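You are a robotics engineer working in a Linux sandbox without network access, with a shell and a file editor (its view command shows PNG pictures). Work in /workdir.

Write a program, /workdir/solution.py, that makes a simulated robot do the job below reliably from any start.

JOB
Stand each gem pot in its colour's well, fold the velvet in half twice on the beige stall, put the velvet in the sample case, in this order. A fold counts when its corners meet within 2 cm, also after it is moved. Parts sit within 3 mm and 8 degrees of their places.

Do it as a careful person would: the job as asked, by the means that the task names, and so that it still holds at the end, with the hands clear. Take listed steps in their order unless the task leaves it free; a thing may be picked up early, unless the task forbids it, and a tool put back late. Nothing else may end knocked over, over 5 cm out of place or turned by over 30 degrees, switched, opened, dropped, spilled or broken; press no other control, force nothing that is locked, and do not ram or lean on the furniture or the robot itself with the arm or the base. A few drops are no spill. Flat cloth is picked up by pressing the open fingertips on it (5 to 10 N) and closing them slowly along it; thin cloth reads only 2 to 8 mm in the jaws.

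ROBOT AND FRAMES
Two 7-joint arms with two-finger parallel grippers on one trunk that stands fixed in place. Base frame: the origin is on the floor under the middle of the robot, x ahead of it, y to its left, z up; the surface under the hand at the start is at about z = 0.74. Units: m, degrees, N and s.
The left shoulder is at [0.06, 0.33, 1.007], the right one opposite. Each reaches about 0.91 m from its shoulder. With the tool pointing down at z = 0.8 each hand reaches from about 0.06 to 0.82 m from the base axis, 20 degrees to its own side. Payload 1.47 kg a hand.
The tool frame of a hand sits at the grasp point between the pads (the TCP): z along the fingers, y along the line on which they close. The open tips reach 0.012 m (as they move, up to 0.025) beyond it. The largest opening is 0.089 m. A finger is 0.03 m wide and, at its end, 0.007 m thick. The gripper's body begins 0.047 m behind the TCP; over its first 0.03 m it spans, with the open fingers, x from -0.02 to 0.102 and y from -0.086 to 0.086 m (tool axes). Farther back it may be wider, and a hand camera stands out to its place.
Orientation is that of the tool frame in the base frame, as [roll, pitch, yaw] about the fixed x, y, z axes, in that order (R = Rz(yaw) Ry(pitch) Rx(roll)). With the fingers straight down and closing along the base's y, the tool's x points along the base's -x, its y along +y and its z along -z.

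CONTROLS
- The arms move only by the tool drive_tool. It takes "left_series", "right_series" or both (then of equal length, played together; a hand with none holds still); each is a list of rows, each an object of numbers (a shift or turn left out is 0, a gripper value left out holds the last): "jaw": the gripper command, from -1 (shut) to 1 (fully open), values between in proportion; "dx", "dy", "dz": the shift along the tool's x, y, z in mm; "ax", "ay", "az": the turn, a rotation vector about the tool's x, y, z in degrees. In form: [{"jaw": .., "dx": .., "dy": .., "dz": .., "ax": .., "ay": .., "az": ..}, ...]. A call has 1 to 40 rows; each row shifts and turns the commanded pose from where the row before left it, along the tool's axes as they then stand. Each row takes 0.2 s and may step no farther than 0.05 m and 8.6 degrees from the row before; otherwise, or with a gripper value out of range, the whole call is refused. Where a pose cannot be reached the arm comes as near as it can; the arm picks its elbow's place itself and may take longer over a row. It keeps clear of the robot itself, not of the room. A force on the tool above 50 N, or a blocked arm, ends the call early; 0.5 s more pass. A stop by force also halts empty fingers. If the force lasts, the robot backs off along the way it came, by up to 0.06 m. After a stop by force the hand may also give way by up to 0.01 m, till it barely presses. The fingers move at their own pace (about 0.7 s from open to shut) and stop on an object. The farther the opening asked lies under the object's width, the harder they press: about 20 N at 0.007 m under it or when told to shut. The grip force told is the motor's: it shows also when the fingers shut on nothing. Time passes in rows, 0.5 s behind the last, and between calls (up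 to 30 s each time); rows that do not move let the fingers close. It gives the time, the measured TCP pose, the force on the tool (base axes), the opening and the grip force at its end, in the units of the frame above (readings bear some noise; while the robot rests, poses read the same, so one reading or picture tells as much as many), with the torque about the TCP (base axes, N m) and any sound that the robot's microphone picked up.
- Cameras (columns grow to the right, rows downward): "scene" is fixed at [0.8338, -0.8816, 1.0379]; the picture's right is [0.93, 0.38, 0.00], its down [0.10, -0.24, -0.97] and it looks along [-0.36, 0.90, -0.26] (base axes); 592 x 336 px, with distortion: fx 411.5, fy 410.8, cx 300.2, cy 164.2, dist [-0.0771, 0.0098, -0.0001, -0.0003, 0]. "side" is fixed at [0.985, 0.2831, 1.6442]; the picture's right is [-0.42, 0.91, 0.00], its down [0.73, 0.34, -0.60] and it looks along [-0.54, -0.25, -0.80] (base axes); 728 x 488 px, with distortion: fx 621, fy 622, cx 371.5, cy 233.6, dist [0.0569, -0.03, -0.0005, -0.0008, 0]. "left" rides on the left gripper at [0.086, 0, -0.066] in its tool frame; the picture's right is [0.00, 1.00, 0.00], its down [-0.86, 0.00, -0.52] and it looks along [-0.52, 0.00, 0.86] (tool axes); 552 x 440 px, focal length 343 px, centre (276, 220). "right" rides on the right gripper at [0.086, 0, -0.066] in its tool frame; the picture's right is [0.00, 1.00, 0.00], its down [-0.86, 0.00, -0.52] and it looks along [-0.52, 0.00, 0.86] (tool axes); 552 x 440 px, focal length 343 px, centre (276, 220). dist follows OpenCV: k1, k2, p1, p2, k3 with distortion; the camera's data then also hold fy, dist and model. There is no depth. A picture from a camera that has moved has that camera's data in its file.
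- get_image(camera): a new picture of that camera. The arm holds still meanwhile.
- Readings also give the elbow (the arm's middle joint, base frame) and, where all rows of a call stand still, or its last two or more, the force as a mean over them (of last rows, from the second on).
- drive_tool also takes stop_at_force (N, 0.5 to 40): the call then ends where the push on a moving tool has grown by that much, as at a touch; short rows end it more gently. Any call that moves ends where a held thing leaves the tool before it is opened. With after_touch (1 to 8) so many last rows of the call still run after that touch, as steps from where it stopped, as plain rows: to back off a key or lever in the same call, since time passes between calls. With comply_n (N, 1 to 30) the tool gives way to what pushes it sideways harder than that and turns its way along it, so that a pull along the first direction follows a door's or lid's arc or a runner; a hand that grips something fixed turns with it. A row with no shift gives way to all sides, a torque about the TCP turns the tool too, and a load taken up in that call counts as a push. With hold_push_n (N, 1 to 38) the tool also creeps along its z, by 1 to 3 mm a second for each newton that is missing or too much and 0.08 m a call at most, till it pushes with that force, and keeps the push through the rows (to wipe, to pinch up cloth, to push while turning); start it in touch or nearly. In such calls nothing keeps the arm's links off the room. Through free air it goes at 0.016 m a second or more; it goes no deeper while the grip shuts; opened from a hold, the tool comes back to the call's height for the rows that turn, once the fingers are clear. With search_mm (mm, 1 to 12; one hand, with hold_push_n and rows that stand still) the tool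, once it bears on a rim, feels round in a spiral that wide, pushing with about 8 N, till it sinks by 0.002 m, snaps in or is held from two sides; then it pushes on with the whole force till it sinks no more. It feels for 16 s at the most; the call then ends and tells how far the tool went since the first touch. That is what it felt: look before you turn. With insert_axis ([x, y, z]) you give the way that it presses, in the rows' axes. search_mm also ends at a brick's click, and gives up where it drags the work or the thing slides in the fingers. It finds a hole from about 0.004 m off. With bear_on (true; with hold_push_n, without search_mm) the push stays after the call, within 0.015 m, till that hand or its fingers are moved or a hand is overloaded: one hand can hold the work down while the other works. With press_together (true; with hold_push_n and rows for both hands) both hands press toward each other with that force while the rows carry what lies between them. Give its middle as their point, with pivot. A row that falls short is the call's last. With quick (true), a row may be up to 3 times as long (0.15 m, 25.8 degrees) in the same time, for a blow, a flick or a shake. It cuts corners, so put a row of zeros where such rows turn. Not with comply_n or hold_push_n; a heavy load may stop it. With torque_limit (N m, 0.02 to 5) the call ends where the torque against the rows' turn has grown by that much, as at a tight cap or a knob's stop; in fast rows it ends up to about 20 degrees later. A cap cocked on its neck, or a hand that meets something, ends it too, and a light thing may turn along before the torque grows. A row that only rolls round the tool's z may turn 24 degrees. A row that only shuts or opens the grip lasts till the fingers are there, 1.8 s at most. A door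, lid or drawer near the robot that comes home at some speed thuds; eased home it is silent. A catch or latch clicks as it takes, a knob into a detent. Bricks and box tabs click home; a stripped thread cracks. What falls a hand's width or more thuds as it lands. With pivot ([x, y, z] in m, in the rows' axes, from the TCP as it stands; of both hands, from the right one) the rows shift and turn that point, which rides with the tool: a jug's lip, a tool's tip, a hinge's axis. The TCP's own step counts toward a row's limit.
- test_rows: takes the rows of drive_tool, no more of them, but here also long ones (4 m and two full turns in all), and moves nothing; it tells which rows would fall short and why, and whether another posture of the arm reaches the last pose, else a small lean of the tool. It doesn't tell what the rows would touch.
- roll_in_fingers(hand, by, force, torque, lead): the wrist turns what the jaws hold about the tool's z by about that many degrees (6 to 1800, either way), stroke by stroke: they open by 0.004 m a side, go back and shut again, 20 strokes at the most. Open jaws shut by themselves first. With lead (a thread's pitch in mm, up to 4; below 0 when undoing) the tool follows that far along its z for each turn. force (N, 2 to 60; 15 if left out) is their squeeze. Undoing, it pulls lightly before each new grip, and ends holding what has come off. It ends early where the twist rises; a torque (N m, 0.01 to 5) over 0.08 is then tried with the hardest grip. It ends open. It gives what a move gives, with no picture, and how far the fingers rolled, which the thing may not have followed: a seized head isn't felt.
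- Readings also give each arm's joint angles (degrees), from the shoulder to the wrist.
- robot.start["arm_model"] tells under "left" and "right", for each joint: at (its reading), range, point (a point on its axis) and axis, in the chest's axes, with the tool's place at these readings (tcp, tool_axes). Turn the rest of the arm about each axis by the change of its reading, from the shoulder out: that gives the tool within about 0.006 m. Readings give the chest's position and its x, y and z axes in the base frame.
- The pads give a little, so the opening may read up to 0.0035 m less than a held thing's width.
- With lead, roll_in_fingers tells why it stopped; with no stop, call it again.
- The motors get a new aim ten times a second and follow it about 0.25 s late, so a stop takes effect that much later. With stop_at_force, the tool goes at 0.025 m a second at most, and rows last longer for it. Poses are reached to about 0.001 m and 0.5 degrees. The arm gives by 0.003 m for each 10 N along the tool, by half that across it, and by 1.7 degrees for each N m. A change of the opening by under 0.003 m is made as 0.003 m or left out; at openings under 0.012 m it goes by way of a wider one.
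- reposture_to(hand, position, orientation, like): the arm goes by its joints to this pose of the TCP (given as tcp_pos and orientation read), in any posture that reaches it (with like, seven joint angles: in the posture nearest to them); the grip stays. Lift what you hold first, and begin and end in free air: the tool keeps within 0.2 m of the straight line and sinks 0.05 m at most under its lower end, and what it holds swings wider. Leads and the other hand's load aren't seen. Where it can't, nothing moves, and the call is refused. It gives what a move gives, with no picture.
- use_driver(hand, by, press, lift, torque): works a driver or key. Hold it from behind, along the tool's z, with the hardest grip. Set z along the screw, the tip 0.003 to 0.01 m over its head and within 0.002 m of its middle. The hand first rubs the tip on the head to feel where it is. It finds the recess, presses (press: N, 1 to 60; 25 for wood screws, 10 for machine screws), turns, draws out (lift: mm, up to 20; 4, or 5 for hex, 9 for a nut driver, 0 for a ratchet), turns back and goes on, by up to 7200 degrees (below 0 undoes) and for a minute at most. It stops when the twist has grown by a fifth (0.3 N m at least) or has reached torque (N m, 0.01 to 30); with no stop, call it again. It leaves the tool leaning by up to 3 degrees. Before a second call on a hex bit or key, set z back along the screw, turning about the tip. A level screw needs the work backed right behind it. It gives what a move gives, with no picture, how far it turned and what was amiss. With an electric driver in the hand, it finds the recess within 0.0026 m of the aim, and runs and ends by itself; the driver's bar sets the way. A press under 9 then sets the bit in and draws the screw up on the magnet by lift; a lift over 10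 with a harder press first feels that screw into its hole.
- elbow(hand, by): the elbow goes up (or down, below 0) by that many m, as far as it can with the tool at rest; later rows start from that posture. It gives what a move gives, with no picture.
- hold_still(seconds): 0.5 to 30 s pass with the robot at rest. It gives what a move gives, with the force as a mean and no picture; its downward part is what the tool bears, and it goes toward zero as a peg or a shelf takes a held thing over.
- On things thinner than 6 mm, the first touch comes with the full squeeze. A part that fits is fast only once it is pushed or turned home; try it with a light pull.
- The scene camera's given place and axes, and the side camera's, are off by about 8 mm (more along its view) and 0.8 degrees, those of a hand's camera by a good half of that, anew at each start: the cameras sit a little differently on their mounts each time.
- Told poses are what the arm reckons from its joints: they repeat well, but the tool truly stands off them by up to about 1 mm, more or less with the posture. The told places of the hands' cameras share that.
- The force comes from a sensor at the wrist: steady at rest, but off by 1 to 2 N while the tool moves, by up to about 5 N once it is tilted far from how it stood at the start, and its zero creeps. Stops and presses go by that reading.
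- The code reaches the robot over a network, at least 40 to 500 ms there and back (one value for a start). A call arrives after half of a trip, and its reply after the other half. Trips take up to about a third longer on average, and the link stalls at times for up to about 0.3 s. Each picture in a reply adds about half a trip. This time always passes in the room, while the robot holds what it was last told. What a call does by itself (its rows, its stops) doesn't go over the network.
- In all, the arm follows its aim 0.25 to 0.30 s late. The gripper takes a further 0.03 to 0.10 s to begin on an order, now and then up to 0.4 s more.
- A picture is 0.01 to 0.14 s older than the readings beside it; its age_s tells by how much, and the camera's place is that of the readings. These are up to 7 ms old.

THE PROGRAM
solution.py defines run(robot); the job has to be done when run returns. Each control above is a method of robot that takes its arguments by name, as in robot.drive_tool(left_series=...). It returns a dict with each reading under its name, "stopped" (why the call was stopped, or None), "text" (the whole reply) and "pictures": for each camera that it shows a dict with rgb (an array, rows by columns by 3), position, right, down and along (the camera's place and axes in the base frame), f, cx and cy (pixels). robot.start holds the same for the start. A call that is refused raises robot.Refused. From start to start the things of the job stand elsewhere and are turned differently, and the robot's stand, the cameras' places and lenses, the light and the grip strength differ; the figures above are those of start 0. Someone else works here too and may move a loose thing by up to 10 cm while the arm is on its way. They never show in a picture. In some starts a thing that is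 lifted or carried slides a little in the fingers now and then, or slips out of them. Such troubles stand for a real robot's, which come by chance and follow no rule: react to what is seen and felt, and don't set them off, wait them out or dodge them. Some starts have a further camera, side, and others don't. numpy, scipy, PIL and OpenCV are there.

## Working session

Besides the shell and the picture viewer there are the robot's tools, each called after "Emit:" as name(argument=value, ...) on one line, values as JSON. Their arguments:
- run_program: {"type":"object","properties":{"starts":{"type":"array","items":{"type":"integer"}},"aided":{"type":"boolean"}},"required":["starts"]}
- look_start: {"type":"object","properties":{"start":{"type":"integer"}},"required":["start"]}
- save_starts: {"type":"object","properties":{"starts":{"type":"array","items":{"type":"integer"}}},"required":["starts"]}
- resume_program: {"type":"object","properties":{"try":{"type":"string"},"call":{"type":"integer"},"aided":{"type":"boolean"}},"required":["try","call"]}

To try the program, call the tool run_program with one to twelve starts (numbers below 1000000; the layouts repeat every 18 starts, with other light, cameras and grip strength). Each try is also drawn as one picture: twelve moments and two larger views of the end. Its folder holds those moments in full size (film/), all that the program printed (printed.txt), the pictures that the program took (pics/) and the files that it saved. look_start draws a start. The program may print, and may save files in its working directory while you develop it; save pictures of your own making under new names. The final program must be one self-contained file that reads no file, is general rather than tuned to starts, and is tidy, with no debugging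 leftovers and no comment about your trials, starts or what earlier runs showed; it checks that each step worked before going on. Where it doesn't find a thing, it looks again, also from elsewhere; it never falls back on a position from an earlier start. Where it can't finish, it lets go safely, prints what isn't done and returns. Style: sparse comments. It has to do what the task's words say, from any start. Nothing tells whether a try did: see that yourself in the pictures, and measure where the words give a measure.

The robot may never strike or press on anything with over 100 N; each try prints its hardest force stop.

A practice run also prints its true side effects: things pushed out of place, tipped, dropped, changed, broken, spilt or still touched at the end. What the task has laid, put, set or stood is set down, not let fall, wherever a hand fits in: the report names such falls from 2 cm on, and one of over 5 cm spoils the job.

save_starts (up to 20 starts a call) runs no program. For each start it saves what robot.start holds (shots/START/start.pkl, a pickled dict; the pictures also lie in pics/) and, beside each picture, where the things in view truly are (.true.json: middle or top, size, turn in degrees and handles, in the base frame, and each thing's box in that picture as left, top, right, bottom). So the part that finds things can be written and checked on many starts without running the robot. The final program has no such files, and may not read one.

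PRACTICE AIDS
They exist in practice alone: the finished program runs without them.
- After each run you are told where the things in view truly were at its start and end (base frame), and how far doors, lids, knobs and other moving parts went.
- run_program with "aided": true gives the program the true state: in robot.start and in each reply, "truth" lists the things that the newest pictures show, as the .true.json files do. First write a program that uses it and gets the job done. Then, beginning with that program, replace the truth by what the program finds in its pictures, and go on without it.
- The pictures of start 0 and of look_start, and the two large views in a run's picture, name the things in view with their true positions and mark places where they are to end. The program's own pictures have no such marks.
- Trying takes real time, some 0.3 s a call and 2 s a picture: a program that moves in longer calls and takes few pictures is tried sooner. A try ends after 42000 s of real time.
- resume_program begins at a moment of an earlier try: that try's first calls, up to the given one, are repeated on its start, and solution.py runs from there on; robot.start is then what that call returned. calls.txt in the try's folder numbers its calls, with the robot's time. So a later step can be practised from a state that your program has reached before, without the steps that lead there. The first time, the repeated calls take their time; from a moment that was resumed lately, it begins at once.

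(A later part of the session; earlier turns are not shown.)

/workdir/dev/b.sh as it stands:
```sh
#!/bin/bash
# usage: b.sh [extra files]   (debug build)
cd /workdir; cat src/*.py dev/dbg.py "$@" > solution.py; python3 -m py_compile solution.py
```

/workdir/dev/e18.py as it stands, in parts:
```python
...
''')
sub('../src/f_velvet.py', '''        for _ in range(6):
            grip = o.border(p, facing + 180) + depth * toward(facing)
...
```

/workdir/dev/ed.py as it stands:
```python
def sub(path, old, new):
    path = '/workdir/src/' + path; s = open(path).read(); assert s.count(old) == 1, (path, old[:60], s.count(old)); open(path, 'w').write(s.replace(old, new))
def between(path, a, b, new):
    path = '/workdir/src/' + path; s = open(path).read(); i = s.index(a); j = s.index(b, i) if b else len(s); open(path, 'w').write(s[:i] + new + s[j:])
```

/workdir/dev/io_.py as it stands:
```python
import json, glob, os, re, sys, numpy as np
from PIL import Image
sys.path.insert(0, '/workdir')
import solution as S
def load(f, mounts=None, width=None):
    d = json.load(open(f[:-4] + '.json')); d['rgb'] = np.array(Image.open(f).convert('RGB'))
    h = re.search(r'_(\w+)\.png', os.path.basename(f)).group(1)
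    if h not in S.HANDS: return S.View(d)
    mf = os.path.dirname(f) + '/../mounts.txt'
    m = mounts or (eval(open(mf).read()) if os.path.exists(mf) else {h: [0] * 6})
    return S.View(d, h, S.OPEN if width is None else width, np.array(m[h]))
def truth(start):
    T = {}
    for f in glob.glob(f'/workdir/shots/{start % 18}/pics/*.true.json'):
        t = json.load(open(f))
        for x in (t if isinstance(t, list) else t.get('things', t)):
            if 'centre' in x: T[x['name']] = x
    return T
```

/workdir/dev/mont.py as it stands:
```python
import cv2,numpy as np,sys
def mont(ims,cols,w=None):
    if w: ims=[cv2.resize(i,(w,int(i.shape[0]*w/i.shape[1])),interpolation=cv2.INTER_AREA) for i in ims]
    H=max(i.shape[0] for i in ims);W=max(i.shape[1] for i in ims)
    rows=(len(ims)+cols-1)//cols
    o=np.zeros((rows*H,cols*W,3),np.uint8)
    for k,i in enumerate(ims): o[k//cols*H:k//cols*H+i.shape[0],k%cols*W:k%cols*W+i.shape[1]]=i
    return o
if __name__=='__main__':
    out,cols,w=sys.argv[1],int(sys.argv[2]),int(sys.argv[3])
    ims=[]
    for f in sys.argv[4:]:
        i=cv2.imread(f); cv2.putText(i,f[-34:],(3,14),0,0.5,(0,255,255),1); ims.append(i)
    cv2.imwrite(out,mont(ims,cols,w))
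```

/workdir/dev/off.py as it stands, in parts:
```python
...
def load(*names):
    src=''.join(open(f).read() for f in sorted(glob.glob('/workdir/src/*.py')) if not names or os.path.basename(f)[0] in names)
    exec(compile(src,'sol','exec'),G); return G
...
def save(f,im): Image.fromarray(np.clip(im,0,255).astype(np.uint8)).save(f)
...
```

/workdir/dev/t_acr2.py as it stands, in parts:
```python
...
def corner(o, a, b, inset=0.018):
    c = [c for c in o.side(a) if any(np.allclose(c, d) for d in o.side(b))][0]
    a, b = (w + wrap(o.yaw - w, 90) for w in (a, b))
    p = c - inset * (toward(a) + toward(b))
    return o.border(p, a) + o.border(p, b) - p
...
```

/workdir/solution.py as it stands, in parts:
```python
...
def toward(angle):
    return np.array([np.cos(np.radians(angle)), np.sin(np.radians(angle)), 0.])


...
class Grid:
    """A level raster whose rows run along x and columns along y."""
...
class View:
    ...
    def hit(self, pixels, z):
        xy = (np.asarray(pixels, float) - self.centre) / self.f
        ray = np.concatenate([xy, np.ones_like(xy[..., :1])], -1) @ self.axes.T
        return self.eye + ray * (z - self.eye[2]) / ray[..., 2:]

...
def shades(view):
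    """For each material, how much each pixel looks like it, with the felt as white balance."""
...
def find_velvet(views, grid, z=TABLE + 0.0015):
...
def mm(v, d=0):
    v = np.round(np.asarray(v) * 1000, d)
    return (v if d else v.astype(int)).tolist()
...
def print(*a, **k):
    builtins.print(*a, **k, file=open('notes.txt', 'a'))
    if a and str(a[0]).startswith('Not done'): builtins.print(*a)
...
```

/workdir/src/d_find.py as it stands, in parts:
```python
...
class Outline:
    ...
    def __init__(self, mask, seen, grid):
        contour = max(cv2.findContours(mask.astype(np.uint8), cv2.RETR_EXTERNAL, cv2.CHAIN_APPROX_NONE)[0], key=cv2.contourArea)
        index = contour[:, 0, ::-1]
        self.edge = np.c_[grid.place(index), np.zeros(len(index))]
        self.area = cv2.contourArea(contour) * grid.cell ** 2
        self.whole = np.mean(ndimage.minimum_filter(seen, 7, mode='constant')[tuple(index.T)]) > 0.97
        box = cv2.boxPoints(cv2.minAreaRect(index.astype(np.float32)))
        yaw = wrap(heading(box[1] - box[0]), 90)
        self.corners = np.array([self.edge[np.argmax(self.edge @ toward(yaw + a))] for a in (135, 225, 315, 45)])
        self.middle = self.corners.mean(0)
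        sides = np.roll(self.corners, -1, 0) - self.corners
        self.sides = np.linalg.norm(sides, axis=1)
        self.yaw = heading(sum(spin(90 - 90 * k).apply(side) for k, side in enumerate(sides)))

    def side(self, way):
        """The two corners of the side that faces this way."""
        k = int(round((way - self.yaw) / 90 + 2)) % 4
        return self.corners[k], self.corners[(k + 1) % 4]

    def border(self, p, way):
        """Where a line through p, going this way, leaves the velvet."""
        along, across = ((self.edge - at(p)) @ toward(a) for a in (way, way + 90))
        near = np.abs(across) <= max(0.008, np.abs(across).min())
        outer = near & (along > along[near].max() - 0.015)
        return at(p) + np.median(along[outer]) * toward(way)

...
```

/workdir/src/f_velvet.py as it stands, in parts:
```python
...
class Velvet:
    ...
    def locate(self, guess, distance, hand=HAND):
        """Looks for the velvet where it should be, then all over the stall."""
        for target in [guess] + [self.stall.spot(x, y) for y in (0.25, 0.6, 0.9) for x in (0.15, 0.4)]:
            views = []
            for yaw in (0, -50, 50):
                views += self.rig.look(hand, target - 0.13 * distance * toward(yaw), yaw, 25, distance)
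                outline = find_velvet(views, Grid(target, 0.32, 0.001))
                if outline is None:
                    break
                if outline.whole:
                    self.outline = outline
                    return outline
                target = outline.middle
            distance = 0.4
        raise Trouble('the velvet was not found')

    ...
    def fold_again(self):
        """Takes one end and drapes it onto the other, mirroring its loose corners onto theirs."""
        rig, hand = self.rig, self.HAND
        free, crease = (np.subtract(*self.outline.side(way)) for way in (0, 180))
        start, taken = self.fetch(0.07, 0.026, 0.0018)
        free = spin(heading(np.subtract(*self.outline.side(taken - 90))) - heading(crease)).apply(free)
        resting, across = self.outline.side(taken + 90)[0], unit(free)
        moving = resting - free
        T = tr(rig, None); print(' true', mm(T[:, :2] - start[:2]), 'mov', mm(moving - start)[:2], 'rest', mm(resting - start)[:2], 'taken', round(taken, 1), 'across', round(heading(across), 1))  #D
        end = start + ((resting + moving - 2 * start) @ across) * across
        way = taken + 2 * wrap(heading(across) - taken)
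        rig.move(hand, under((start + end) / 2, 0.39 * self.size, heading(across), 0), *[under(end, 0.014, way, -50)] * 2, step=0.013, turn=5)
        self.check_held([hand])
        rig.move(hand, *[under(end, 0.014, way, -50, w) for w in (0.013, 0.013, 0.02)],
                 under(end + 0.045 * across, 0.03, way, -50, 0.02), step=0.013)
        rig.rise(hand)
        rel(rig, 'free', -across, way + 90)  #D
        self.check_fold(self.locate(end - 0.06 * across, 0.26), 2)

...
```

View /tmp/m.png

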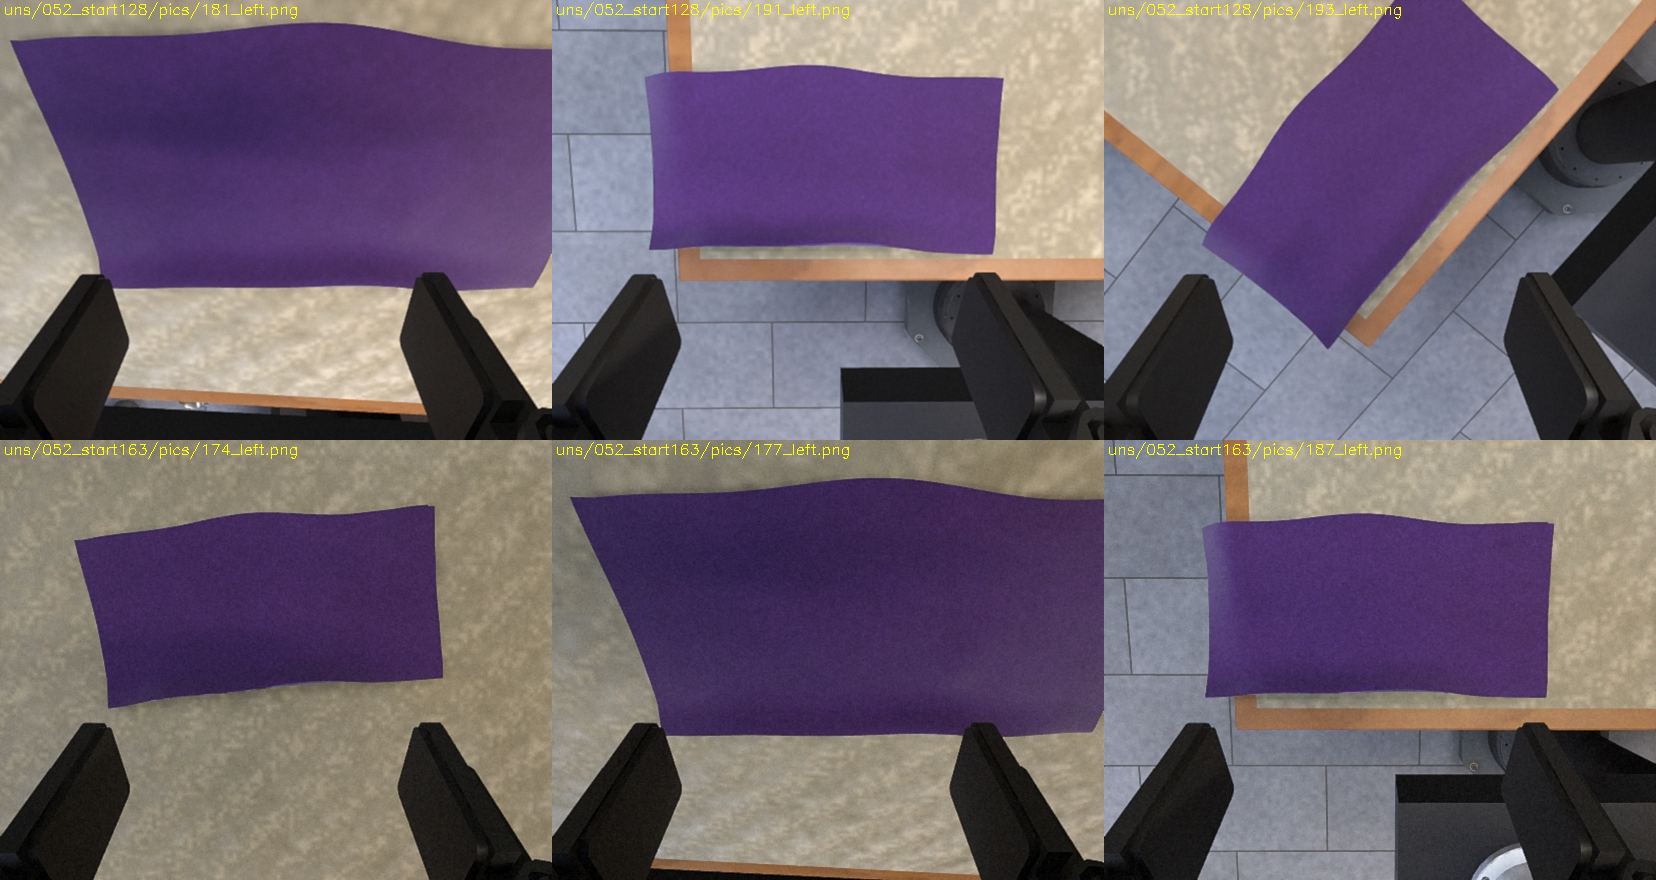

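```bash
cd /workdir/dev && cat > e19.py <<'E'
from ed import *
sub('d_find.py', '''        self.corners = np.array([self.edge[np.argmax(self.edge @ toward(yaw + a))] for a in (135, 225, 315, 45)])
''', '''        self.corners = np.array([self.corner(yaw + a) for a in (135, 225, 315, 45)])
''')
sub('d_find.py', '''    def side(self, way):''', '''    def corner(self, way):
        inner = self.edge[np.argmax(self.edge @ toward(way))] - 0.025 * toward(way)
        return self.border(inner, way - 45) + self.border(inner, way + 45) - inner

    def side(self, way):''')
sub('f_velvet.py', 'target - 0.13 * distance * toward(yaw)', 'target - 0.055 * toward(yaw)')
sub('f_velvet.py', "end = start + ((resting + moving - 2 * start) @ across) * across", "end = start + ((resting + moving - 2 * start) @ across - 0.002) * across")
E
python3 e19.py; cat > final.py <<'E'
import glob, re
out = []
for f in sorted(glob.glob('/workdir/src/*.py')):
    for line in open(f):
        if line.rstrip().endswith('#D'): continue
        out.append(line.replace('#F ', ''))
s = re.sub(r'\n{4,}', '\n\n\n', ''.join(out))
s = re.sub(r'(?<=[^\n])\n\n(# ------)', r'\n\n\n\1', s)
open('/workdir/solution.py', 'w').write(s.rstrip() + '\n')
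compile(s, 'solution.py', 'exec')
E
python3 final.py; wc ../solution.py; cd ..; ls runs/049_start17/pics | grep png | tail -22 | tr '\n' ' '
```

```text
 1413  8615 69729 ../solution.py
017_right.png 021_right.png 024_right.png 027_left.png 032_left.png 035_left.png 046_left.png 050_left.png 051_right.png 074_left.png 077_left.png 078_right.png 099_left.png 101_left.png 111_left.png 119_left.png 126_left.png 128_right.png 131_left.png 141_left.png 148_left.png 153_right.png 
```

```bash
cd /workdir && dev/b.sh && cd dev && cat > t_v.py <<'E'
from io_ import *
from solution import *
from builtins import print
fs = sys.argv[1:]
V = [load(f) for f in fs]
ims = [np.hstack([v.rgb, np.dstack([shades(v)['velvet'] * 255] * 2 + [v.clear * 80.])]) for v in V]
Image.fromarray(np.vstack(ims).astype(np.uint8)).save('/tmp/m.png')
o = find_velvet(V, Grid(np.mean([v.hit(v.centre, .74) for v in V], 0), 0.32, 0.001))
print(mm(o.sides), mm(o.corners[:, :2]), o.whole)
E
python3 t_v.py ../runs/049_start17/pics/050_left.png ../runs/049_start17/pics/051_right.png
```

```text
[294, 315, 319, 316] [[416, 335], [415, 40], [728, 9], [732, 328]] False
```

View /tmp/m.png

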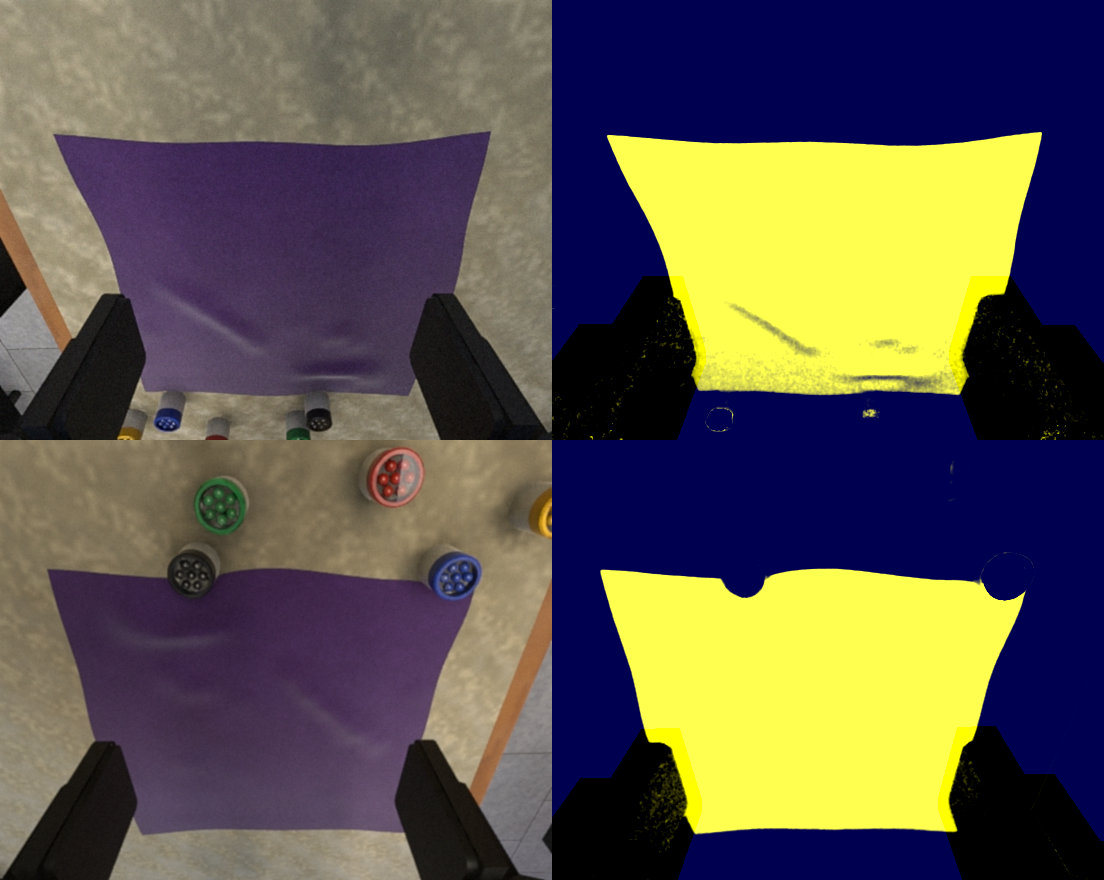

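Emit:
run_program(starts=[200,201,202,203,204,205,206,207,208,209,210,211], aided=true)

```text
start 200: the program ran to its end; ended at 617 s after 267 calls; force stops 0; side effects: none; picture: runs/053_start200/film.png
truly, at the start (base frame, m): red gem pot middle [0.62, -0.119, 0.757], turned -50.0 degrees; yellow gem pot middle [0.426, -0.132, 0.757], turned -62.0 degrees; green gem pot middle [0.451, 0.004, 0.757], turned -163.0 degrees; blue gem pot middle [0.722, -0.057, 0.757], turned -49.0 degrees; black gem pot middle [0.51, -0.049, 0.757], turned 79.0 degrees; velvet middle [0.549, 0.227, 0.74], its own corners [[0.398, 0.408, 0.741], [0.371, 0.086, 0.741], [0.693, 0.053, 0.742], [0.719, 0.376, 0.741]], 100% lying open; beige stall top [0.635, 0.01, 0.74], turned -90.0 degrees; sample case top [0.53, -0.305, 0.746], turned -90.0 degrees; sample case middle [0.498, -0.305, 0.755], turned -90.0 degrees
truly, at the end (base frame, m): red gem pot middle [0.388, -0.21, 0.763], turned -46.0 degrees; yellow gem pot middle [0.388, -0.257, 0.763], turned -73.0 degrees; green gem pot middle [0.388, -0.305, 0.763], turned -163.0 degrees; blue gem pot middle [0.388, -0.351, 0.763], turned -109.0 degrees; black gem pot middle [0.388, -0.398, 0.763], turned 78.0 degrees; velvet middle [0.525, -0.298, 0.75], its own corners [[0.441, -0.22, 0.752], [0.449, -0.23, 0.747], [0.447, -0.225, 0.748], [0.447, -0.224, 0.749]], 26% lying open; beige stall top [0.635, 0.01, 0.74], turned -90.0 degrees; sample case top [0.53, -0.304, 0.746], turned -90.0 degrees; sample case middle [0.498, -0.304, 0.755], turned -90.0 degrees

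start 201: the program ran to its end; ended at 408 s after 189 calls; force stops 0; side effects: none; picture: runs/053_start201/film.png
truly, at the start (base frame, m): red gem pot middle [0.69, -0.01, 0.757], turned -22.0 degrees; yellow gem pot middle [0.434, -0.118, 0.757], turned -145.0 degrees; green gem pot middle [0.633, -0.008, 0.757], turned -17.0 degrees; blue gem pot middle [0.638, -0.117, 0.757], turned 22.0 degrees; black gem pot middle [0.579, -0.045, 0.757], turned 1.0 degrees; velvet middle [0.672, 0.196, 0.74], its own corners [[0.459, 0.299, 0.741], [0.568, -0.006, 0.741], [0.874, 0.097, 0.742], [0.765, 0.401, 0.741]], 100% lying open; beige stall top [0.735, 0.01, 0.74], turned -90.0 degrees; sample case top [0.63, -0.305, 0.746], turned -90.0 degrees; sample case middle [0.598, -0.305, 0.755], turned -90.0 degrees
truly, at the end (base frame, m): red gem pot middle [0.487, -0.211, 0.763], turned -82.0 degrees; yellow gem pot middle [0.487, -0.258, 0.763], turned -145.0 degrees; green gem pot middle [0.488, -0.305, 0.763], turned -18.0 degrees; blue gem pot middle [0.487, -0.352, 0.763], turned 22.0 degrees; black gem pot middle [0.488, -0.399, 0.763], turned 16.0 degrees; velvet middle [0.617, -0.296, 0.75], its own corners [[0.527, -0.226, 0.753], [0.535, -0.237, 0.747], [0.532, -0.228, 0.748], [0.531, -0.23, 0.749]], 26% lying open; beige stall top [0.735, 0.01, 0.74], turned -90.0 degrees; sample case top [0.63, -0.305, 0.746], turned -90.0 degrees; sample case middle [0.598, -0.305, 0.755], turned -90.0 degrees

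start 202: the program ran to its end; ended at 393 s after 187 calls; force stops 0; side effects: none; picture: runs/053_start202/film.png
truly, at the start (base frame, m): red gem pot middle [0.43, -0.083, 0.757], turned 94.0 degrees; yellow gem pot middle [0.666, -0.091, 0.757], turned -141.0 degrees; green gem pot middle [0.595, -0.114, 0.757], turned -28.0 degrees; blue gem pot middle [0.551, -0.055, 0.757], turned 0.0 degrees; black gem pot middle [0.426, -0.005, 0.757], turned -85.0 degrees; velvet middle [0.501, 0.251, 0.74], its own corners [[0.323, 0.407, 0.741], [0.346, 0.084, 0.741], [0.669, 0.101, 0.742], [0.645, 0.424, 0.741]], 100% lying open; beige stall top [0.635, 0.01, 0.74], turned -90.0 degrees; sample case top [0.53, -0.305, 0.746], turned -90.0 degrees; sample case middle [0.498, -0.305, 0.755], turned -90.0 degrees
truly, at the end (base frame, m): red gem pot middle [0.387, -0.211, 0.763], turned 94.0 degrees; yellow gem pot middle [0.388, -0.258, 0.763], turned -142.0 degrees; green gem pot middle [0.386, -0.305, 0.763], turned -28.0 degrees; blue gem pot middle [0.387, -0.352, 0.763], turned -1.0 degrees; black gem pot middle [0.387, -0.398, 0.763], turned -86.0 degrees; velvet middle [0.528, -0.304, 0.75], its own corners [[0.442, -0.228, 0.752], [0.45, -0.237, 0.747], [0.447, -0.232, 0.748], [0.45, -0.23, 0.749]], 26% lying open; beige stall top [0.635, 0.01, 0.74], turned -90.0 degrees; sample case top [0.53, -0.305, 0.746], turned -90.0 degrees; sample case middle [0.498, -0.305, 0.755], turned -90.0 degrees

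start 203: the program ran to its end; ended at 535 s after 204 calls; force stops 0; side effects: none; picture: runs/053_start203/film.png
truly, at the start (base frame, m): red gem pot middle [0.539, -0.222, 0.757], turned 74.0 degrees; yellow gem pot middle [0.559, -0.149, 0.757], turned -112.0 degrees; green gem pot middle [0.618, -0.131, 0.757], turned 157.0 degrees; blue gem pot middle [0.465, -0.108, 0.757], turned 157.0 degrees; black gem pot middle [0.389, -0.224, 0.757], turned -34.0 degrees; velvet middle [0.428, 0.125, 0.74], its own corners [[0.261, 0.292, 0.741], [0.264, -0.031, 0.741], [0.586, -0.035, 0.742], [0.584, 0.288, 0.741]], 100% lying open; beige stall top [0.585, -0.09, 0.74], turned -90.0 degrees; sample case top [0.48, -0.405, 0.746], turned -90.0 degrees; sample case middle [0.448, -0.405, 0.755], turned -90.0 degrees
truly, at the end (base frame, m): red gem pot middle [0.337, -0.31, 0.763], turned 74.0 degrees; yellow gem pot middle [0.337, -0.358, 0.763], turned -112.0 degrees; green gem pot middle [0.337, -0.405, 0.763], turned 153.0 degrees; blue gem pot middle [0.336, -0.451, 0.763], turned 156.0 degrees; black gem pot middle [0.337, -0.499, 0.763], turned -34.0 degrees; velvet middle [0.474, -0.398, 0.75], its own corners [[0.394, -0.316, 0.752], [0.4, -0.329, 0.747], [0.398, -0.322, 0.748], [0.416, -0.333, 0.748]], 26% lying open; beige stall top [0.585, -0.09, 0.74], turned -90.0 degrees; sample case top [0.48, -0.405, 0.746], turned -90.0 degrees; sample case middle [0.448, -0.405, 0.755], turned -90.0 degrees

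start 204: the program ran to its end; ended at 614 s after 235 calls; force stops 0; side effects: none; picture: runs/053_start204/film.png
truly, at the start (base frame, m): red gem pot middle [0.4, -0.097, 0.757], turned 2.0 degrees; yellow gem pot middle [0.428, 0.007, 0.757], turned 117.0 degrees; green gem pot middle [0.497, -0.062, 0.757], turned 164.0 degrees; blue gem pot middle [0.302, -0.047, 0.757], turned -9.0 degrees; black gem pot middle [0.571, -0.004, 0.757], turned 117.0 degrees; velvet middle [0.493, 0.27, 0.74], its own corners [[0.335, 0.445, 0.741], [0.321, 0.122, 0.741], [0.644, 0.102, 0.742], [0.657, 0.425, 0.741]], 100% lying open; beige stall top [0.585, 0.06, 0.74], turned -90.0 degrees; sample case top [0.48, -0.255, 0.746], turned -90.0 degrees; sample case middle [0.448, -0.255, 0.755], turned -90.0 degrees
truly, at the end (base frame, m): red gem pot middle [0.337, -0.16, 0.763], turned 2.0 degrees; yellow gem pot middle [0.336, -0.207, 0.763], turned 117.0 degrees; green gem pot middle [0.337, -0.254, 0.763], turned 168.0 degrees; blue gem pot middle [0.337, -0.302, 0.763], turned -10.0 degrees; black gem pot middle [0.337, -0.348, 0.763], turned 116.0 degrees; velvet middle [0.485, -0.244, 0.75], its own corners [[0.409, -0.165, 0.751], [0.403, -0.174, 0.747], [0.403, -0.169, 0.749], [0.413, -0.169, 0.749]], 26% lying open; beige stall top [0.585, 0.06, 0.74], turned -90.0 degrees; sample case top [0.48, -0.255, 0.746], turned -90.0 degrees; sample case middle [0.448, -0.255, 0.755], turned -90.0 degrees

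start 205: the program ran to its end; ended at 436 s after 182 calls; force stops 0; side effects: none; picture: runs/053_start205/film.png
truly, at the start (base frame, m): red gem pot middle [0.553, -0.074, 0.757], turned -138.0 degrees; yellow gem pot middle [0.466, -0.109, 0.757], turned 13.0 degrees; green gem pot middle [0.491, -0.2, 0.757], turned -8.0 degrees; blue gem pot middle [0.371, -0.101, 0.757], turned 75.0 degrees; black gem pot middle [0.612, -0.199, 0.757], turned -77.0 degrees; velvet middle [0.481, 0.211, 0.74], its own corners [[0.383, 0.426, 0.741], [0.272, 0.122, 0.741], [0.573, 0.005, 0.741], [0.684, 0.309, 0.741]], 100% lying open; beige stall top [0.585, -0.04, 0.74], turned -90.0 degrees; sample case top [0.48, -0.355, 0.746], turned -90.0 degrees; sample case middle [0.448, -0.355, 0.755], turned -90.0 degrees
truly, at the end (base frame, m): red gem pot middle [0.338, -0.261, 0.763], turned -138.0 degrees; yellow gem pot middle [0.337, -0.307, 0.763], turned 13.0 degrees; green gem pot middle [0.338, -0.355, 0.763], turned -8.0 degrees; blue gem pot middle [0.338, -0.402, 0.763], turned 75.0 degrees; black gem pot middle [0.338, -0.449, 0.763], turned -78.0 degrees; velvet middle [0.477, -0.355, 0.75], its own corners [[0.396, -0.276, 0.752], [0.399, -0.287, 0.747], [0.397, -0.281, 0.748], [0.402, -0.28, 0.749]], 26% lying open; beige stall top [0.585, -0.04, 0.74], turned -90.0 degrees; sample case top [0.48, -0.355, 0.746], turned -90.0 degrees; sample case middle [0.448, -0.355, 0.755], turned -90.0 degrees

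start 206: the program ran to its end; ended at 400 s after 184 calls; force stops 0; side effects: none; picture: runs/053_start206/film.png
truly, at the start (base frame, m): red gem pot middle [0.665, -0.123, 0.757], turned 55.0 degrees; yellow gem pot middle [0.542, -0.105, 0.757], turned -120.0 degrees; green gem pot middle [0.478, -0.105, 0.757], turned -88.0 degrees; blue gem pot middle [0.314, -0.049, 0.757], turned -63.0 degrees; black gem pot middle [0.454, -0.003, 0.757], turned 90.0 degrees; velvet middle [0.508, 0.232, 0.74], its own corners [[0.336, 0.394, 0.741], [0.347, 0.071, 0.741], [0.67, 0.076, 0.742], [0.658, 0.4, 0.741]], 100% lying open; beige stall top [0.585, 0.01, 0.74], turned -90.0 degrees; sample case top [0.48, -0.305, 0.746], turned -90.0 degrees; sample case middle [0.448, -0.305, 0.755], turned -90.0 degrees
truly, at the end (base frame, m): red gem pot middle [0.338, -0.21, 0.763], turned 55.0 degrees; yellow gem pot middle [0.338, -0.257, 0.763], turned -120.0 degrees; green gem pot middle [0.338, -0.305, 0.763], turned -88.0 degrees; blue gem pot middle [0.338, -0.351, 0.763], turned -63.0 degrees; black gem pot middle [0.337, -0.398, 0.763], turned 90.0 degrees; velvet middle [0.484, -0.308, 0.75], its own corners [[0.401, -0.229, 0.752], [0.408, -0.238, 0.747], [0.406, -0.233, 0.748], [0.41, -0.23, 0.749]], 26% lying open; beige stall top [0.585, 0.01, 0.74], turned -90.0 degrees; sample case top [0.48, -0.305, 0.746], turned -90.0 degrees; sample case middle [0.448, -0.305, 0.755], turned -90.0 degrees

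start 207: the program ran to its end; ended at 411 s after 201 calls; force stops 0; side effects: none; picture: runs/053_start207/film.png
truly, at the start (base frame, m): red gem pot middle [0.432, -0.128, 0.757], turned -156.0 degrees; yellow gem pot middle [0.352, -0.126, 0.757], turned -168.0 degrees; green gem pot middle [0.574, -0.14, 0.757], turned 99.0 degrees; blue gem pot middle [0.51, -0.064, 0.757], turned 76.0 degrees; black gem pot middle [0.608, -0.013, 0.757], turned 110.0 degrees; velvet middle [0.461, 0.228, 0.74], its own corners [[0.289, 0.391, 0.741], [0.3, 0.067, 0.741], [0.623, 0.072, 0.742], [0.612, 0.395, 0.741]], 100% lying open; beige stall top [0.635, 0.01, 0.74], turned -90.0 degrees; sample case top [0.53, -0.305, 0.746], turned -90.0 degrees; sample case middle [0.498, -0.305, 0.755], turned -90.0 degrees
truly, at the end (base frame, m): red gem pot middle [0.387, -0.211, 0.763], turned -156.0 degrees; yellow gem pot middle [0.386, -0.257, 0.763], turned -169.0 degrees; green gem pot middle [0.387, -0.304, 0.763], turned 99.0 degrees; blue gem pot middle [0.386, -0.351, 0.763], turned 76.0 degrees; black gem pot middle [0.387, -0.398, 0.763], turned 110.0 degrees; velvet middle [0.531, -0.3, 0.75], its own corners [[0.448, -0.222, 0.752], [0.454, -0.232, 0.747], [0.452, -0.225, 0.748], [0.454, -0.225, 0.749]], 27% lying open; beige stall top [0.635, 0.01, 0.74], turned -90.0 degrees; sample case top [0.529, -0.305, 0.746], turned -90.0 degrees; sample case middle [0.497, -0.305, 0.755], turned -90.0 degrees

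start 208: the program ran to its end; ended at 506 s after 241 calls; force stops 0; side effects: none; picture: runs/053_start208/film.png
truly, at the start (base frame, m): red gem pot middle [0.687, 0.049, 0.757], turned -117.0 degrees; yellow gem pot middle [0.487, -0.008, 0.757], turned -77.0 degrees; green gem pot middle [0.338, -0.052, 0.757], turned 94.0 degrees; blue gem pot middle [0.422, 0.111, 0.757], turned 75.0 degrees; black gem pot middle [0.508, 0.088, 0.757], turned -22.0 degrees; velvet middle [0.495, 0.316, 0.74], its own corners [[0.314, 0.468, 0.741], [0.344, 0.146, 0.741], [0.666, 0.17, 0.742], [0.636, 0.492, 0.741]], 100% lying open; beige stall top [0.635, 0.11, 0.74], turned -90.0 degrees; sample case top [0.53, -0.205, 0.746], turned -90.0 degrees; sample case middle [0.498, -0.205, 0.755], turned -90.0 degrees
truly, at the end (base frame, m): red gem pot middle [0.387, -0.11, 0.763], turned 153.0 degrees; yellow gem pot middle [0.388, -0.157, 0.763], turned -77.0 degrees; green gem pot middle [0.388, -0.204, 0.763], turned 94.0 degrees; blue gem pot middle [0.388, -0.252, 0.763], turned 68.0 degrees; black gem pot middle [0.387, -0.298, 0.763], turned -53.0 degrees; velvet middle [0.537, -0.202, 0.75], its own corners [[0.455, -0.122, 0.752], [0.46, -0.133, 0.747], [0.459, -0.128, 0.748], [0.463, -0.124, 0.749]], 26% lying open; beige stall top [0.635, 0.11, 0.74], turned -90.0 degrees; sample case top [0.53, -0.205, 0.746], turned -90.0 degrees; sample case middle [0.498, -0.205, 0.755], turned -90.0 degrees

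start 209: the program ran to its end; ended at 377 s after 182 calls; force stops 0; side effects: none; picture: runs/053_start209/film.png
truly, at the start (base frame, m): red gem pot middle [0.476, -0.143, 0.757], turned 96.0 degrees; yellow gem pot middle [0.624, -0.115, 0.757], turned 88.0 degrees; green gem pot middle [0.696, -0.133, 0.757], turned -112.0 degrees; blue gem pot middle [0.484, -0.073, 0.757], turned 152.0 degrees; black gem pot middle [0.414, -0.119, 0.757], turned -70.0 degrees; velvet middle [0.598, 0.193, 0.74], its own corners [[0.482, 0.399, 0.741], [0.397, 0.087, 0.741], [0.707, -0.004, 0.742], [0.792, 0.308, 0.741]], 100% lying open; beige stall top [0.685, -0.04, 0.74], turned -90.0 degrees; sample case top [0.58, -0.355, 0.746], turned -90.0 degrees; sample case middle [0.548, -0.355, 0.755], turned -90.0 degrees
truly, at the end (base frame, m): red gem pot middle [0.438, -0.262, 0.763], turned 96.0 degrees; yellow gem pot middle [0.438, -0.308, 0.763], turned 88.0 degrees; green gem pot middle [0.437, -0.354, 0.763], turned -112.0 degrees; blue gem pot middle [0.438, -0.402, 0.763], turned 152.0 degrees; black gem pot middle [0.437, -0.449, 0.763], turned -70.0 degrees; velvet middle [0.572, -0.351, 0.75], its own corners [[0.482, -0.279, 0.752], [0.492, -0.287, 0.747], [0.49, -0.282, 0.748], [0.49, -0.28, 0.749]], 27% lying open; beige stall top [0.685, -0.04, 0.74], turned -90.0 degrees; sample case top [0.58, -0.355, 0.746], turned -90.0 degrees; sample case middle [0.548, -0.355, 0.755], turned -90.0 degrees

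start 210: the program ran to its end; ended at 396 s after 188 calls; force stops 0; side effects: none; picture: runs/053_start210/film.png
truly, at the start (base frame, m): red gem pot middle [0.531, -0.157, 0.757], turned -53.0 degrees; yellow gem pot middle [0.364, -0.097, 0.757], turned -3.0 degrees; green gem pot middle [0.422, -0.102, 0.757], turned 77.0 degrees; blue gem pot middle [0.418, -0.191, 0.757], turned 154.0 degrees; black gem pot middle [0.568, -0.096, 0.757], turned -64.0 degrees; velvet middle [0.459, 0.165, 0.74], its own corners [[0.295, 0.335, 0.741], [0.292, 0.011, 0.741], [0.615, 0.002, 0.742], [0.618, 0.325, 0.741]], 100% lying open; beige stall top [0.535, -0.04, 0.74], turned -90.0 degrees; sample case top [0.43, -0.355, 0.746], turned -90.0 degrees; sample case middle [0.398, -0.355, 0.755], turned -90.0 degrees
truly, at the end (base frame, m): red gem pot middle [0.287, -0.26, 0.763], turned -52.0 degrees; yellow gem pot middle [0.288, -0.307, 0.763], turned -4.0 degrees; green gem pot middle [0.288, -0.353, 0.763], turned 32.0 degrees; blue gem pot middle [0.287, -0.401, 0.763], turned 154.0 degrees; black gem pot middle [0.288, -0.447, 0.763], turned -63.0 degrees; velvet middle [0.436, -0.351, 0.75], its own corners [[0.357, -0.269, 0.752], [0.363, -0.279, 0.747], [0.362, -0.272, 0.748], [0.362, -0.273, 0.749]], 26% lying open; beige stall top [0.535, -0.04, 0.74], turned -90.0 degrees; sample case top [0.43, -0.354, 0.746], turned -90.0 degrees; sample case middle [0.398, -0.354, 0.755], turned -90.0 degrees

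start 211: the program ran to its end; ended at 419 s after 202 calls; force stops 0; side effects: none; picture: runs/053_start211/film.png
truly, at the start (base frame, m): red gem pot middle [0.412, -0.092, 0.757], turned -159.0 degrees; yellow gem pot middle [0.388, 0.006, 0.757], turned -83.0 degrees; green gem pot middle [0.476, -0.086, 0.757], turned 120.0 degrees; blue gem pot middle [0.577, -0.032, 0.757], turned 16.0 degrees; black gem pot middle [0.601, -0.134, 0.757], turned 156.0 degrees; velvet middle [0.43, 0.221, 0.74], its own corners [[0.241, 0.363, 0.741], [0.288, 0.043, 0.741], [0.608, 0.084, 0.742], [0.561, 0.404, 0.741]], 100% lying open; beige stall top [0.585, 0.01, 0.74], turned -90.0 degrees; sample case top [0.48, -0.305, 0.746], turned -90.0 degrees; sample case middle [0.448, -0.305, 0.755], turned -90.0 degrees
truly, at the end (base frame, m): red gem pot middle [0.337, -0.21, 0.763], turned -155.0 degrees; yellow gem pot middle [0.338, -0.258, 0.763], turned -83.0 degrees; green gem pot middle [0.338, -0.305, 0.763], turned 120.0 degrees; blue gem pot middle [0.338, -0.352, 0.763], turned 16.0 degrees; black gem pot middle [0.337, -0.4, 0.763], turned 151.0 degrees; velvet middle [0.489, -0.306, 0.75], its own corners [[0.403, -0.23, 0.753], [0.412, -0.237, 0.747], [0.409, -0.233, 0.748], [0.412, -0.23, 0.749]], 26% lying open; beige stall top [0.585, 0.01, 0.74], turned -90.0 degrees; sample case top [0.48, -0.305, 0.746], turned -90.0 degrees; sample case middle [0.448, -0.305, 0.755], turned -90.0 degrees
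```

```bash
cd /workdir; cat > dev/n.py <<'E'
import glob, re, sys
for r in sorted(glob.glob(f'/workdir/runs/{sys.argv[1]}_*')):
    n = open(r + '/notes.txt').read()
    n = re.sub(r'   STOP [0-9.]* stopped in row \d \(left hand\): the held thing left the tool; the commanded pose is now the measured one\n(?=  (over|open))', '', n).replace('; the commanded pose is now the measured one', '')
    f = lambda p: ' '.join(re.findall(p, n))
    seat = re.findall(r'   (?:red|yellow|green|blue|black) ([\d.]+) ([\d.]+)', n)
    print('==', r[14:], 'ins', n.count('pot-well'), 'seat', seat and (max(float(a) for a, b in seat), min(float(b) for a, b in seat)), f(r'free (o\S+)'), 'short', f(r'short (\S+)'), 'took', f(r'took (\S+)'), f(r'free (s\S+ t\S+ SP \d+)'), f(r'in bay (.*)').replace(' ', ''), open(r + '/printed.txt').read().strip())
    for l in n.splitlines():
        if re.search(r'STOP|astray|refused|NOT SHOWN|travel short|  fit |righting|case None|lid .* 0\.[0-6]\d* moved', l): print('     ', re.sub(r' share 0 | +', ' ', l)[:170])
    if n.count('widths') != 1 or n.count('  open') != 1: print('     ', f(r'(open .*)'), f(r'(widths \S+ \S+)'))
E
python3 dev/n.py 053
```

```text
== 053_start200 ins 6 seat (8.4, 0.0) o[0,-2] short 12 1 took 2.4 11.9 s[1,-2,4,-2] t[3,1,-1,-2] SP 7 s[-5,5,0,-1] t[5,-3,-1,-1] SP 14 [84,87][-89,-79] 
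       astray right [387, -238, 827] [48, 0, 1] 0.1
       STOP 61.5 stopped in row 8 (right hand): the held thing left the tool
       fit yellow [526, -211, 762] tilt 95 to -47 | err [-1, 1, 1] [-1, 1, 0] true tilt 90 yaw 41.0
       fit yellow [527, -212, 761] tilt 88 to -49 | err [0, 0, 0] [0, 0, 0] true tilt 90 yaw 41.0
       righting 90 -> 90 -90 12 [ 0. 0. -1.]
       astray right [530, -306, 830] [-3, 93, -9] 41.2
       STOP 123.0 stopped in row 2 (right hand): the held thing left the tool
       fit yellow [520, -211, 761] tilt 88 to -49 | err [0, 0, 0] [0, 0, 0] true tilt 90 yaw 41.0
       righting 90 -> 90 -90 12 [ 0. 0. -1.]
       fit yellow [529, -305, 761] tilt 84 to -89 | err [0, 0, 0] [0, 0, 0] true tilt 90 yaw 0.0
       righting 90 -> 10 -90 12 [-0.34 0. -0.94]
       fit yellow [529, -297, 761] tilt 6 to -67 | err [-1, 1, -2] [0, -1, -1] true tilt 0 yaw -73.0
      black -90 0 lid [1.0, -4.4] 0.33 moved 7
       fit black [508, -50, 754] tilt 10 to 14 | err [-2, -1, -3] [0, -1, -1] true tilt 0 yaw 79.0
== 053_start201 ins 5 seat (1.2, 0.69) o[5,-2] short 16 -2 took 2.9 12.0 s[3,-5,3,-1] t[-2,2,0,0] SP 12 s[-4,7,-2,0] t[4,-4,-1,0] SP 15 [80,98][-104,-80] 
== 053_start202 ins 6 seat (1.2, 0.67) o[-2,-1] short 12 1 took 2.3 12.1 s[2,-3,2,-1] t[2,1,0,-3] SP 7 s[-4,5,0,-2] t[5,-3,0,-3] SP 13 [89,85][-89,-86] 
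== 053_start203 ins 5 seat (1.3, 0.67) o[-3,-1] short 13 0 took 2.3 11.2 s[4,0,6,-9] t[4,5,5,-14] SP 26 s[-9,4,-3,8] t[8,2,4,-14] SP 28 [80,91][-88,-76] 
       astray right [336, -386, 828] [151, 35, 0] 0.2
       STOP 180.3 stopped in row 15 (right hand): the held thing left the tool
       fit green [543, -332, 763] tilt 2 to -177 | err [0, -1, 0] [0, -1, -1] true tilt 0 yaw 154.0
      blue -90 0 lid [-0.3, -2.0] 0.53 moved 7
       fit blue [465, -108, 756] tilt 1 to 65 | err [0, 0, -1] [0, 0, -1] true tilt 0 yaw 157.0
== 053_start204 ins 5 seat (8.6, 0.0) o[0,-1] short 14 3 took 2.5 12.0 s[1,-3,2,-1] t[-1,3,3,-4] SP 8 s[-4,5,0,0] t[-2,4,4,-6] SP 12 [92,97][-76,-72] 
       STOP 101.9 stopped in row 16 (right hand): the held thing left the tool
       fit green [384, -237, 762] tilt 12 to 176 | err [3, 0, -1] [1, 0, -1] true tilt 0 yaw 168.0
      black -90 0 lid [-265.8, -79.7] 0.13 moved 2
       fit black [573, -5, 756] tilt 5 to 137 | err [2, -1, -1] [1, -1, -1] true tilt 0 yaw 117.0
       fit black [572, -5, 755] tilt 4 to 96 | err [1, -1, -2] [1, 0, -1] true tilt 0 yaw 117.0
== 053_start205 ins 5 seat (1.5, 0.7) o[-3,0] short 12 3 took 2.4 12.3 s[0,-2,2,0] t[1,2,1,-4] SP 7 s[-5,6,0,-1] t[3,0,2,-3] SP 12 [86,82][-85,-85] 
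== 053_start206 ins 6 seat (1.0, 0.67) o[-3,1] short 8 3 took 2.8 11.6 s[2,-4,2,0] t[2,0,1,-4] SP 8 s[-3,6,1,-2] t[5,-2,0,-4] SP 12 [90,79][-82,-89] 
== 053_start207 ins 6 seat (1.6, 0.68) o[-1,-2] short 12 1 took 2.5 11.5 s[1,-3,3,-2] t[2,1,0,-2] SP 6 s[-4,6,-1,-1] t[4,-2,0,-2] SP 13 [91,87][-82,-81] 
       fit red [483, -152, 756] tilt 2 to 136 | err [0, 0, -1] [0, 0, -1] true tilt 0 yaw -156.0
== 053_start208 ins 5 seat (5.3, 0.0) o[-3,-1] short 9 2 took 2.9 3.5 s[4,-5,1,1] t[1,2,1,-3] SP 10 s[-5,6,1,-3] t[4,-1,0,-4] SP 13 [94,84][-75,-82] 
       STOP 146.4 stopped in row 22 (right hand): the held thing left the tool
       fit black [390, -283, 775] tilt 33 to 87 | err [0, -5, 0] [0, -5, 0] true tilt 0 yaw -24.0
       righting 33 -> 0 90 12 [ 0. 0. -1.]
       fit black [528, -186, 759] tilt 6 to -54 | err [-1, 1, -4] [0, 0, -1] true tilt 0 yaw -53.0
       fit blue [337, 109, 756] tilt 3 to 42 | err [0, -1, -1] [1, 0, -1] true tilt 0 yaw 69.0
       fit blue [337, 109, 756] tilt 2 to 71 | err [0, -1, -1] [1, 0, -1] true tilt 0 yaw 69.0
== 053_start209 ins 5 seat (1.9, 0.73) o[-1,-1] short 14 3 took 2.5 12.0 s[2,-3,2,0] t[0,2,0,-2] SP 7 s[-3,5,0,-2] t[7,-4,-2,-2] SP 14 [83,91][-100,-85] 
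== 053_start210 ins 7 seat (1.1, 0.72) o[-1,-3] short 11 0 took 2.3 11.9 s[1,-2,3,-2] t[3,1,-2,-1] SP 6 s[-4,6,-1,0] t[4,-2,-1,-1] SP 13 [91,87][-75,-82] 
       slant 55 refused left [221, 436, 965] it found no way there; nothing moved
       refused left [261, 355, 903] it found no way there; nothing moved
== 053_start211 ins 5 seat (0.8, 0.65) o[-3,-1] short 11 1 took 2.4 11.7 s[3,-4,2,0] t[1,2,1,-3] SP 9 s[-2,5,1,-2] t[6,-3,0,-3] SP 13 [96,81][-78,-87] 
      red -90 0 lid [-49.3, -80.4] 0.0 moved 8
       fit red [465, -21, 756] tilt 1 to -68 | err [-1, -2, -1] [0, -2, -1] true tilt 0 yaw -155.0
       fit red [465, -20, 755] tilt 4 to -69 | err [-1, -1, -2] [-1, -1, -1] true tilt 0 yaw -155.0
```

```bash
cd /workdir && tail -12 runs/053_start203/notes.txt | cut -c1-250; python3 dev/mont.py /tmp/m.png 3 552 $(ls runs/053_start203/pics/*_left.png | tail -7) $(ls runs/053_start203/pics/*_right.png | tail -2)
```

```text
   red 1.3 0.67   yellow 0.5 0.92   green 0.5 0.88   blue 1.1 0.79   black 1.1 0.71
  open [320, 320, 320, 321] [0, 1, 0] -0.0
  widths [2.0, 2.0] | free o[-3,-1] l[-6,-6] top 16
  fold 1 [320, 159, 325, 156] 319 1.01
  slant 55  over [2, 1] -0.1 short 13 took 2.3 27.5 true [[68, 25], [71, -297], [71, -303], [67, 19]] mov [68, 22] rest [71, -303] taken -89.9 across -89.5
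 | free s[4,0,6,-9] t[4,5,5,-14] SP 26 top 29
  fold 2 [159, 158, 164, 169] 319 1.03
 tow 50 0  slant 55   STOP 463.0 stopped in row 4 (left hand): the held thing left the tool; the commanded pose is now the measured one
  over [1, -1] 0.5 short 0 took 11.2 28.6 | near s[-8,1,-5,11] t[4,6,6,-16] SP 28
 tow 50 0 | free s[-9,4,-3,8] t[8,2,4,-14] SP 28 top 33
  fold 2 [165, 166, 156, 164] 319 1.03
  in bay [80, 91] [-88, -76]
```

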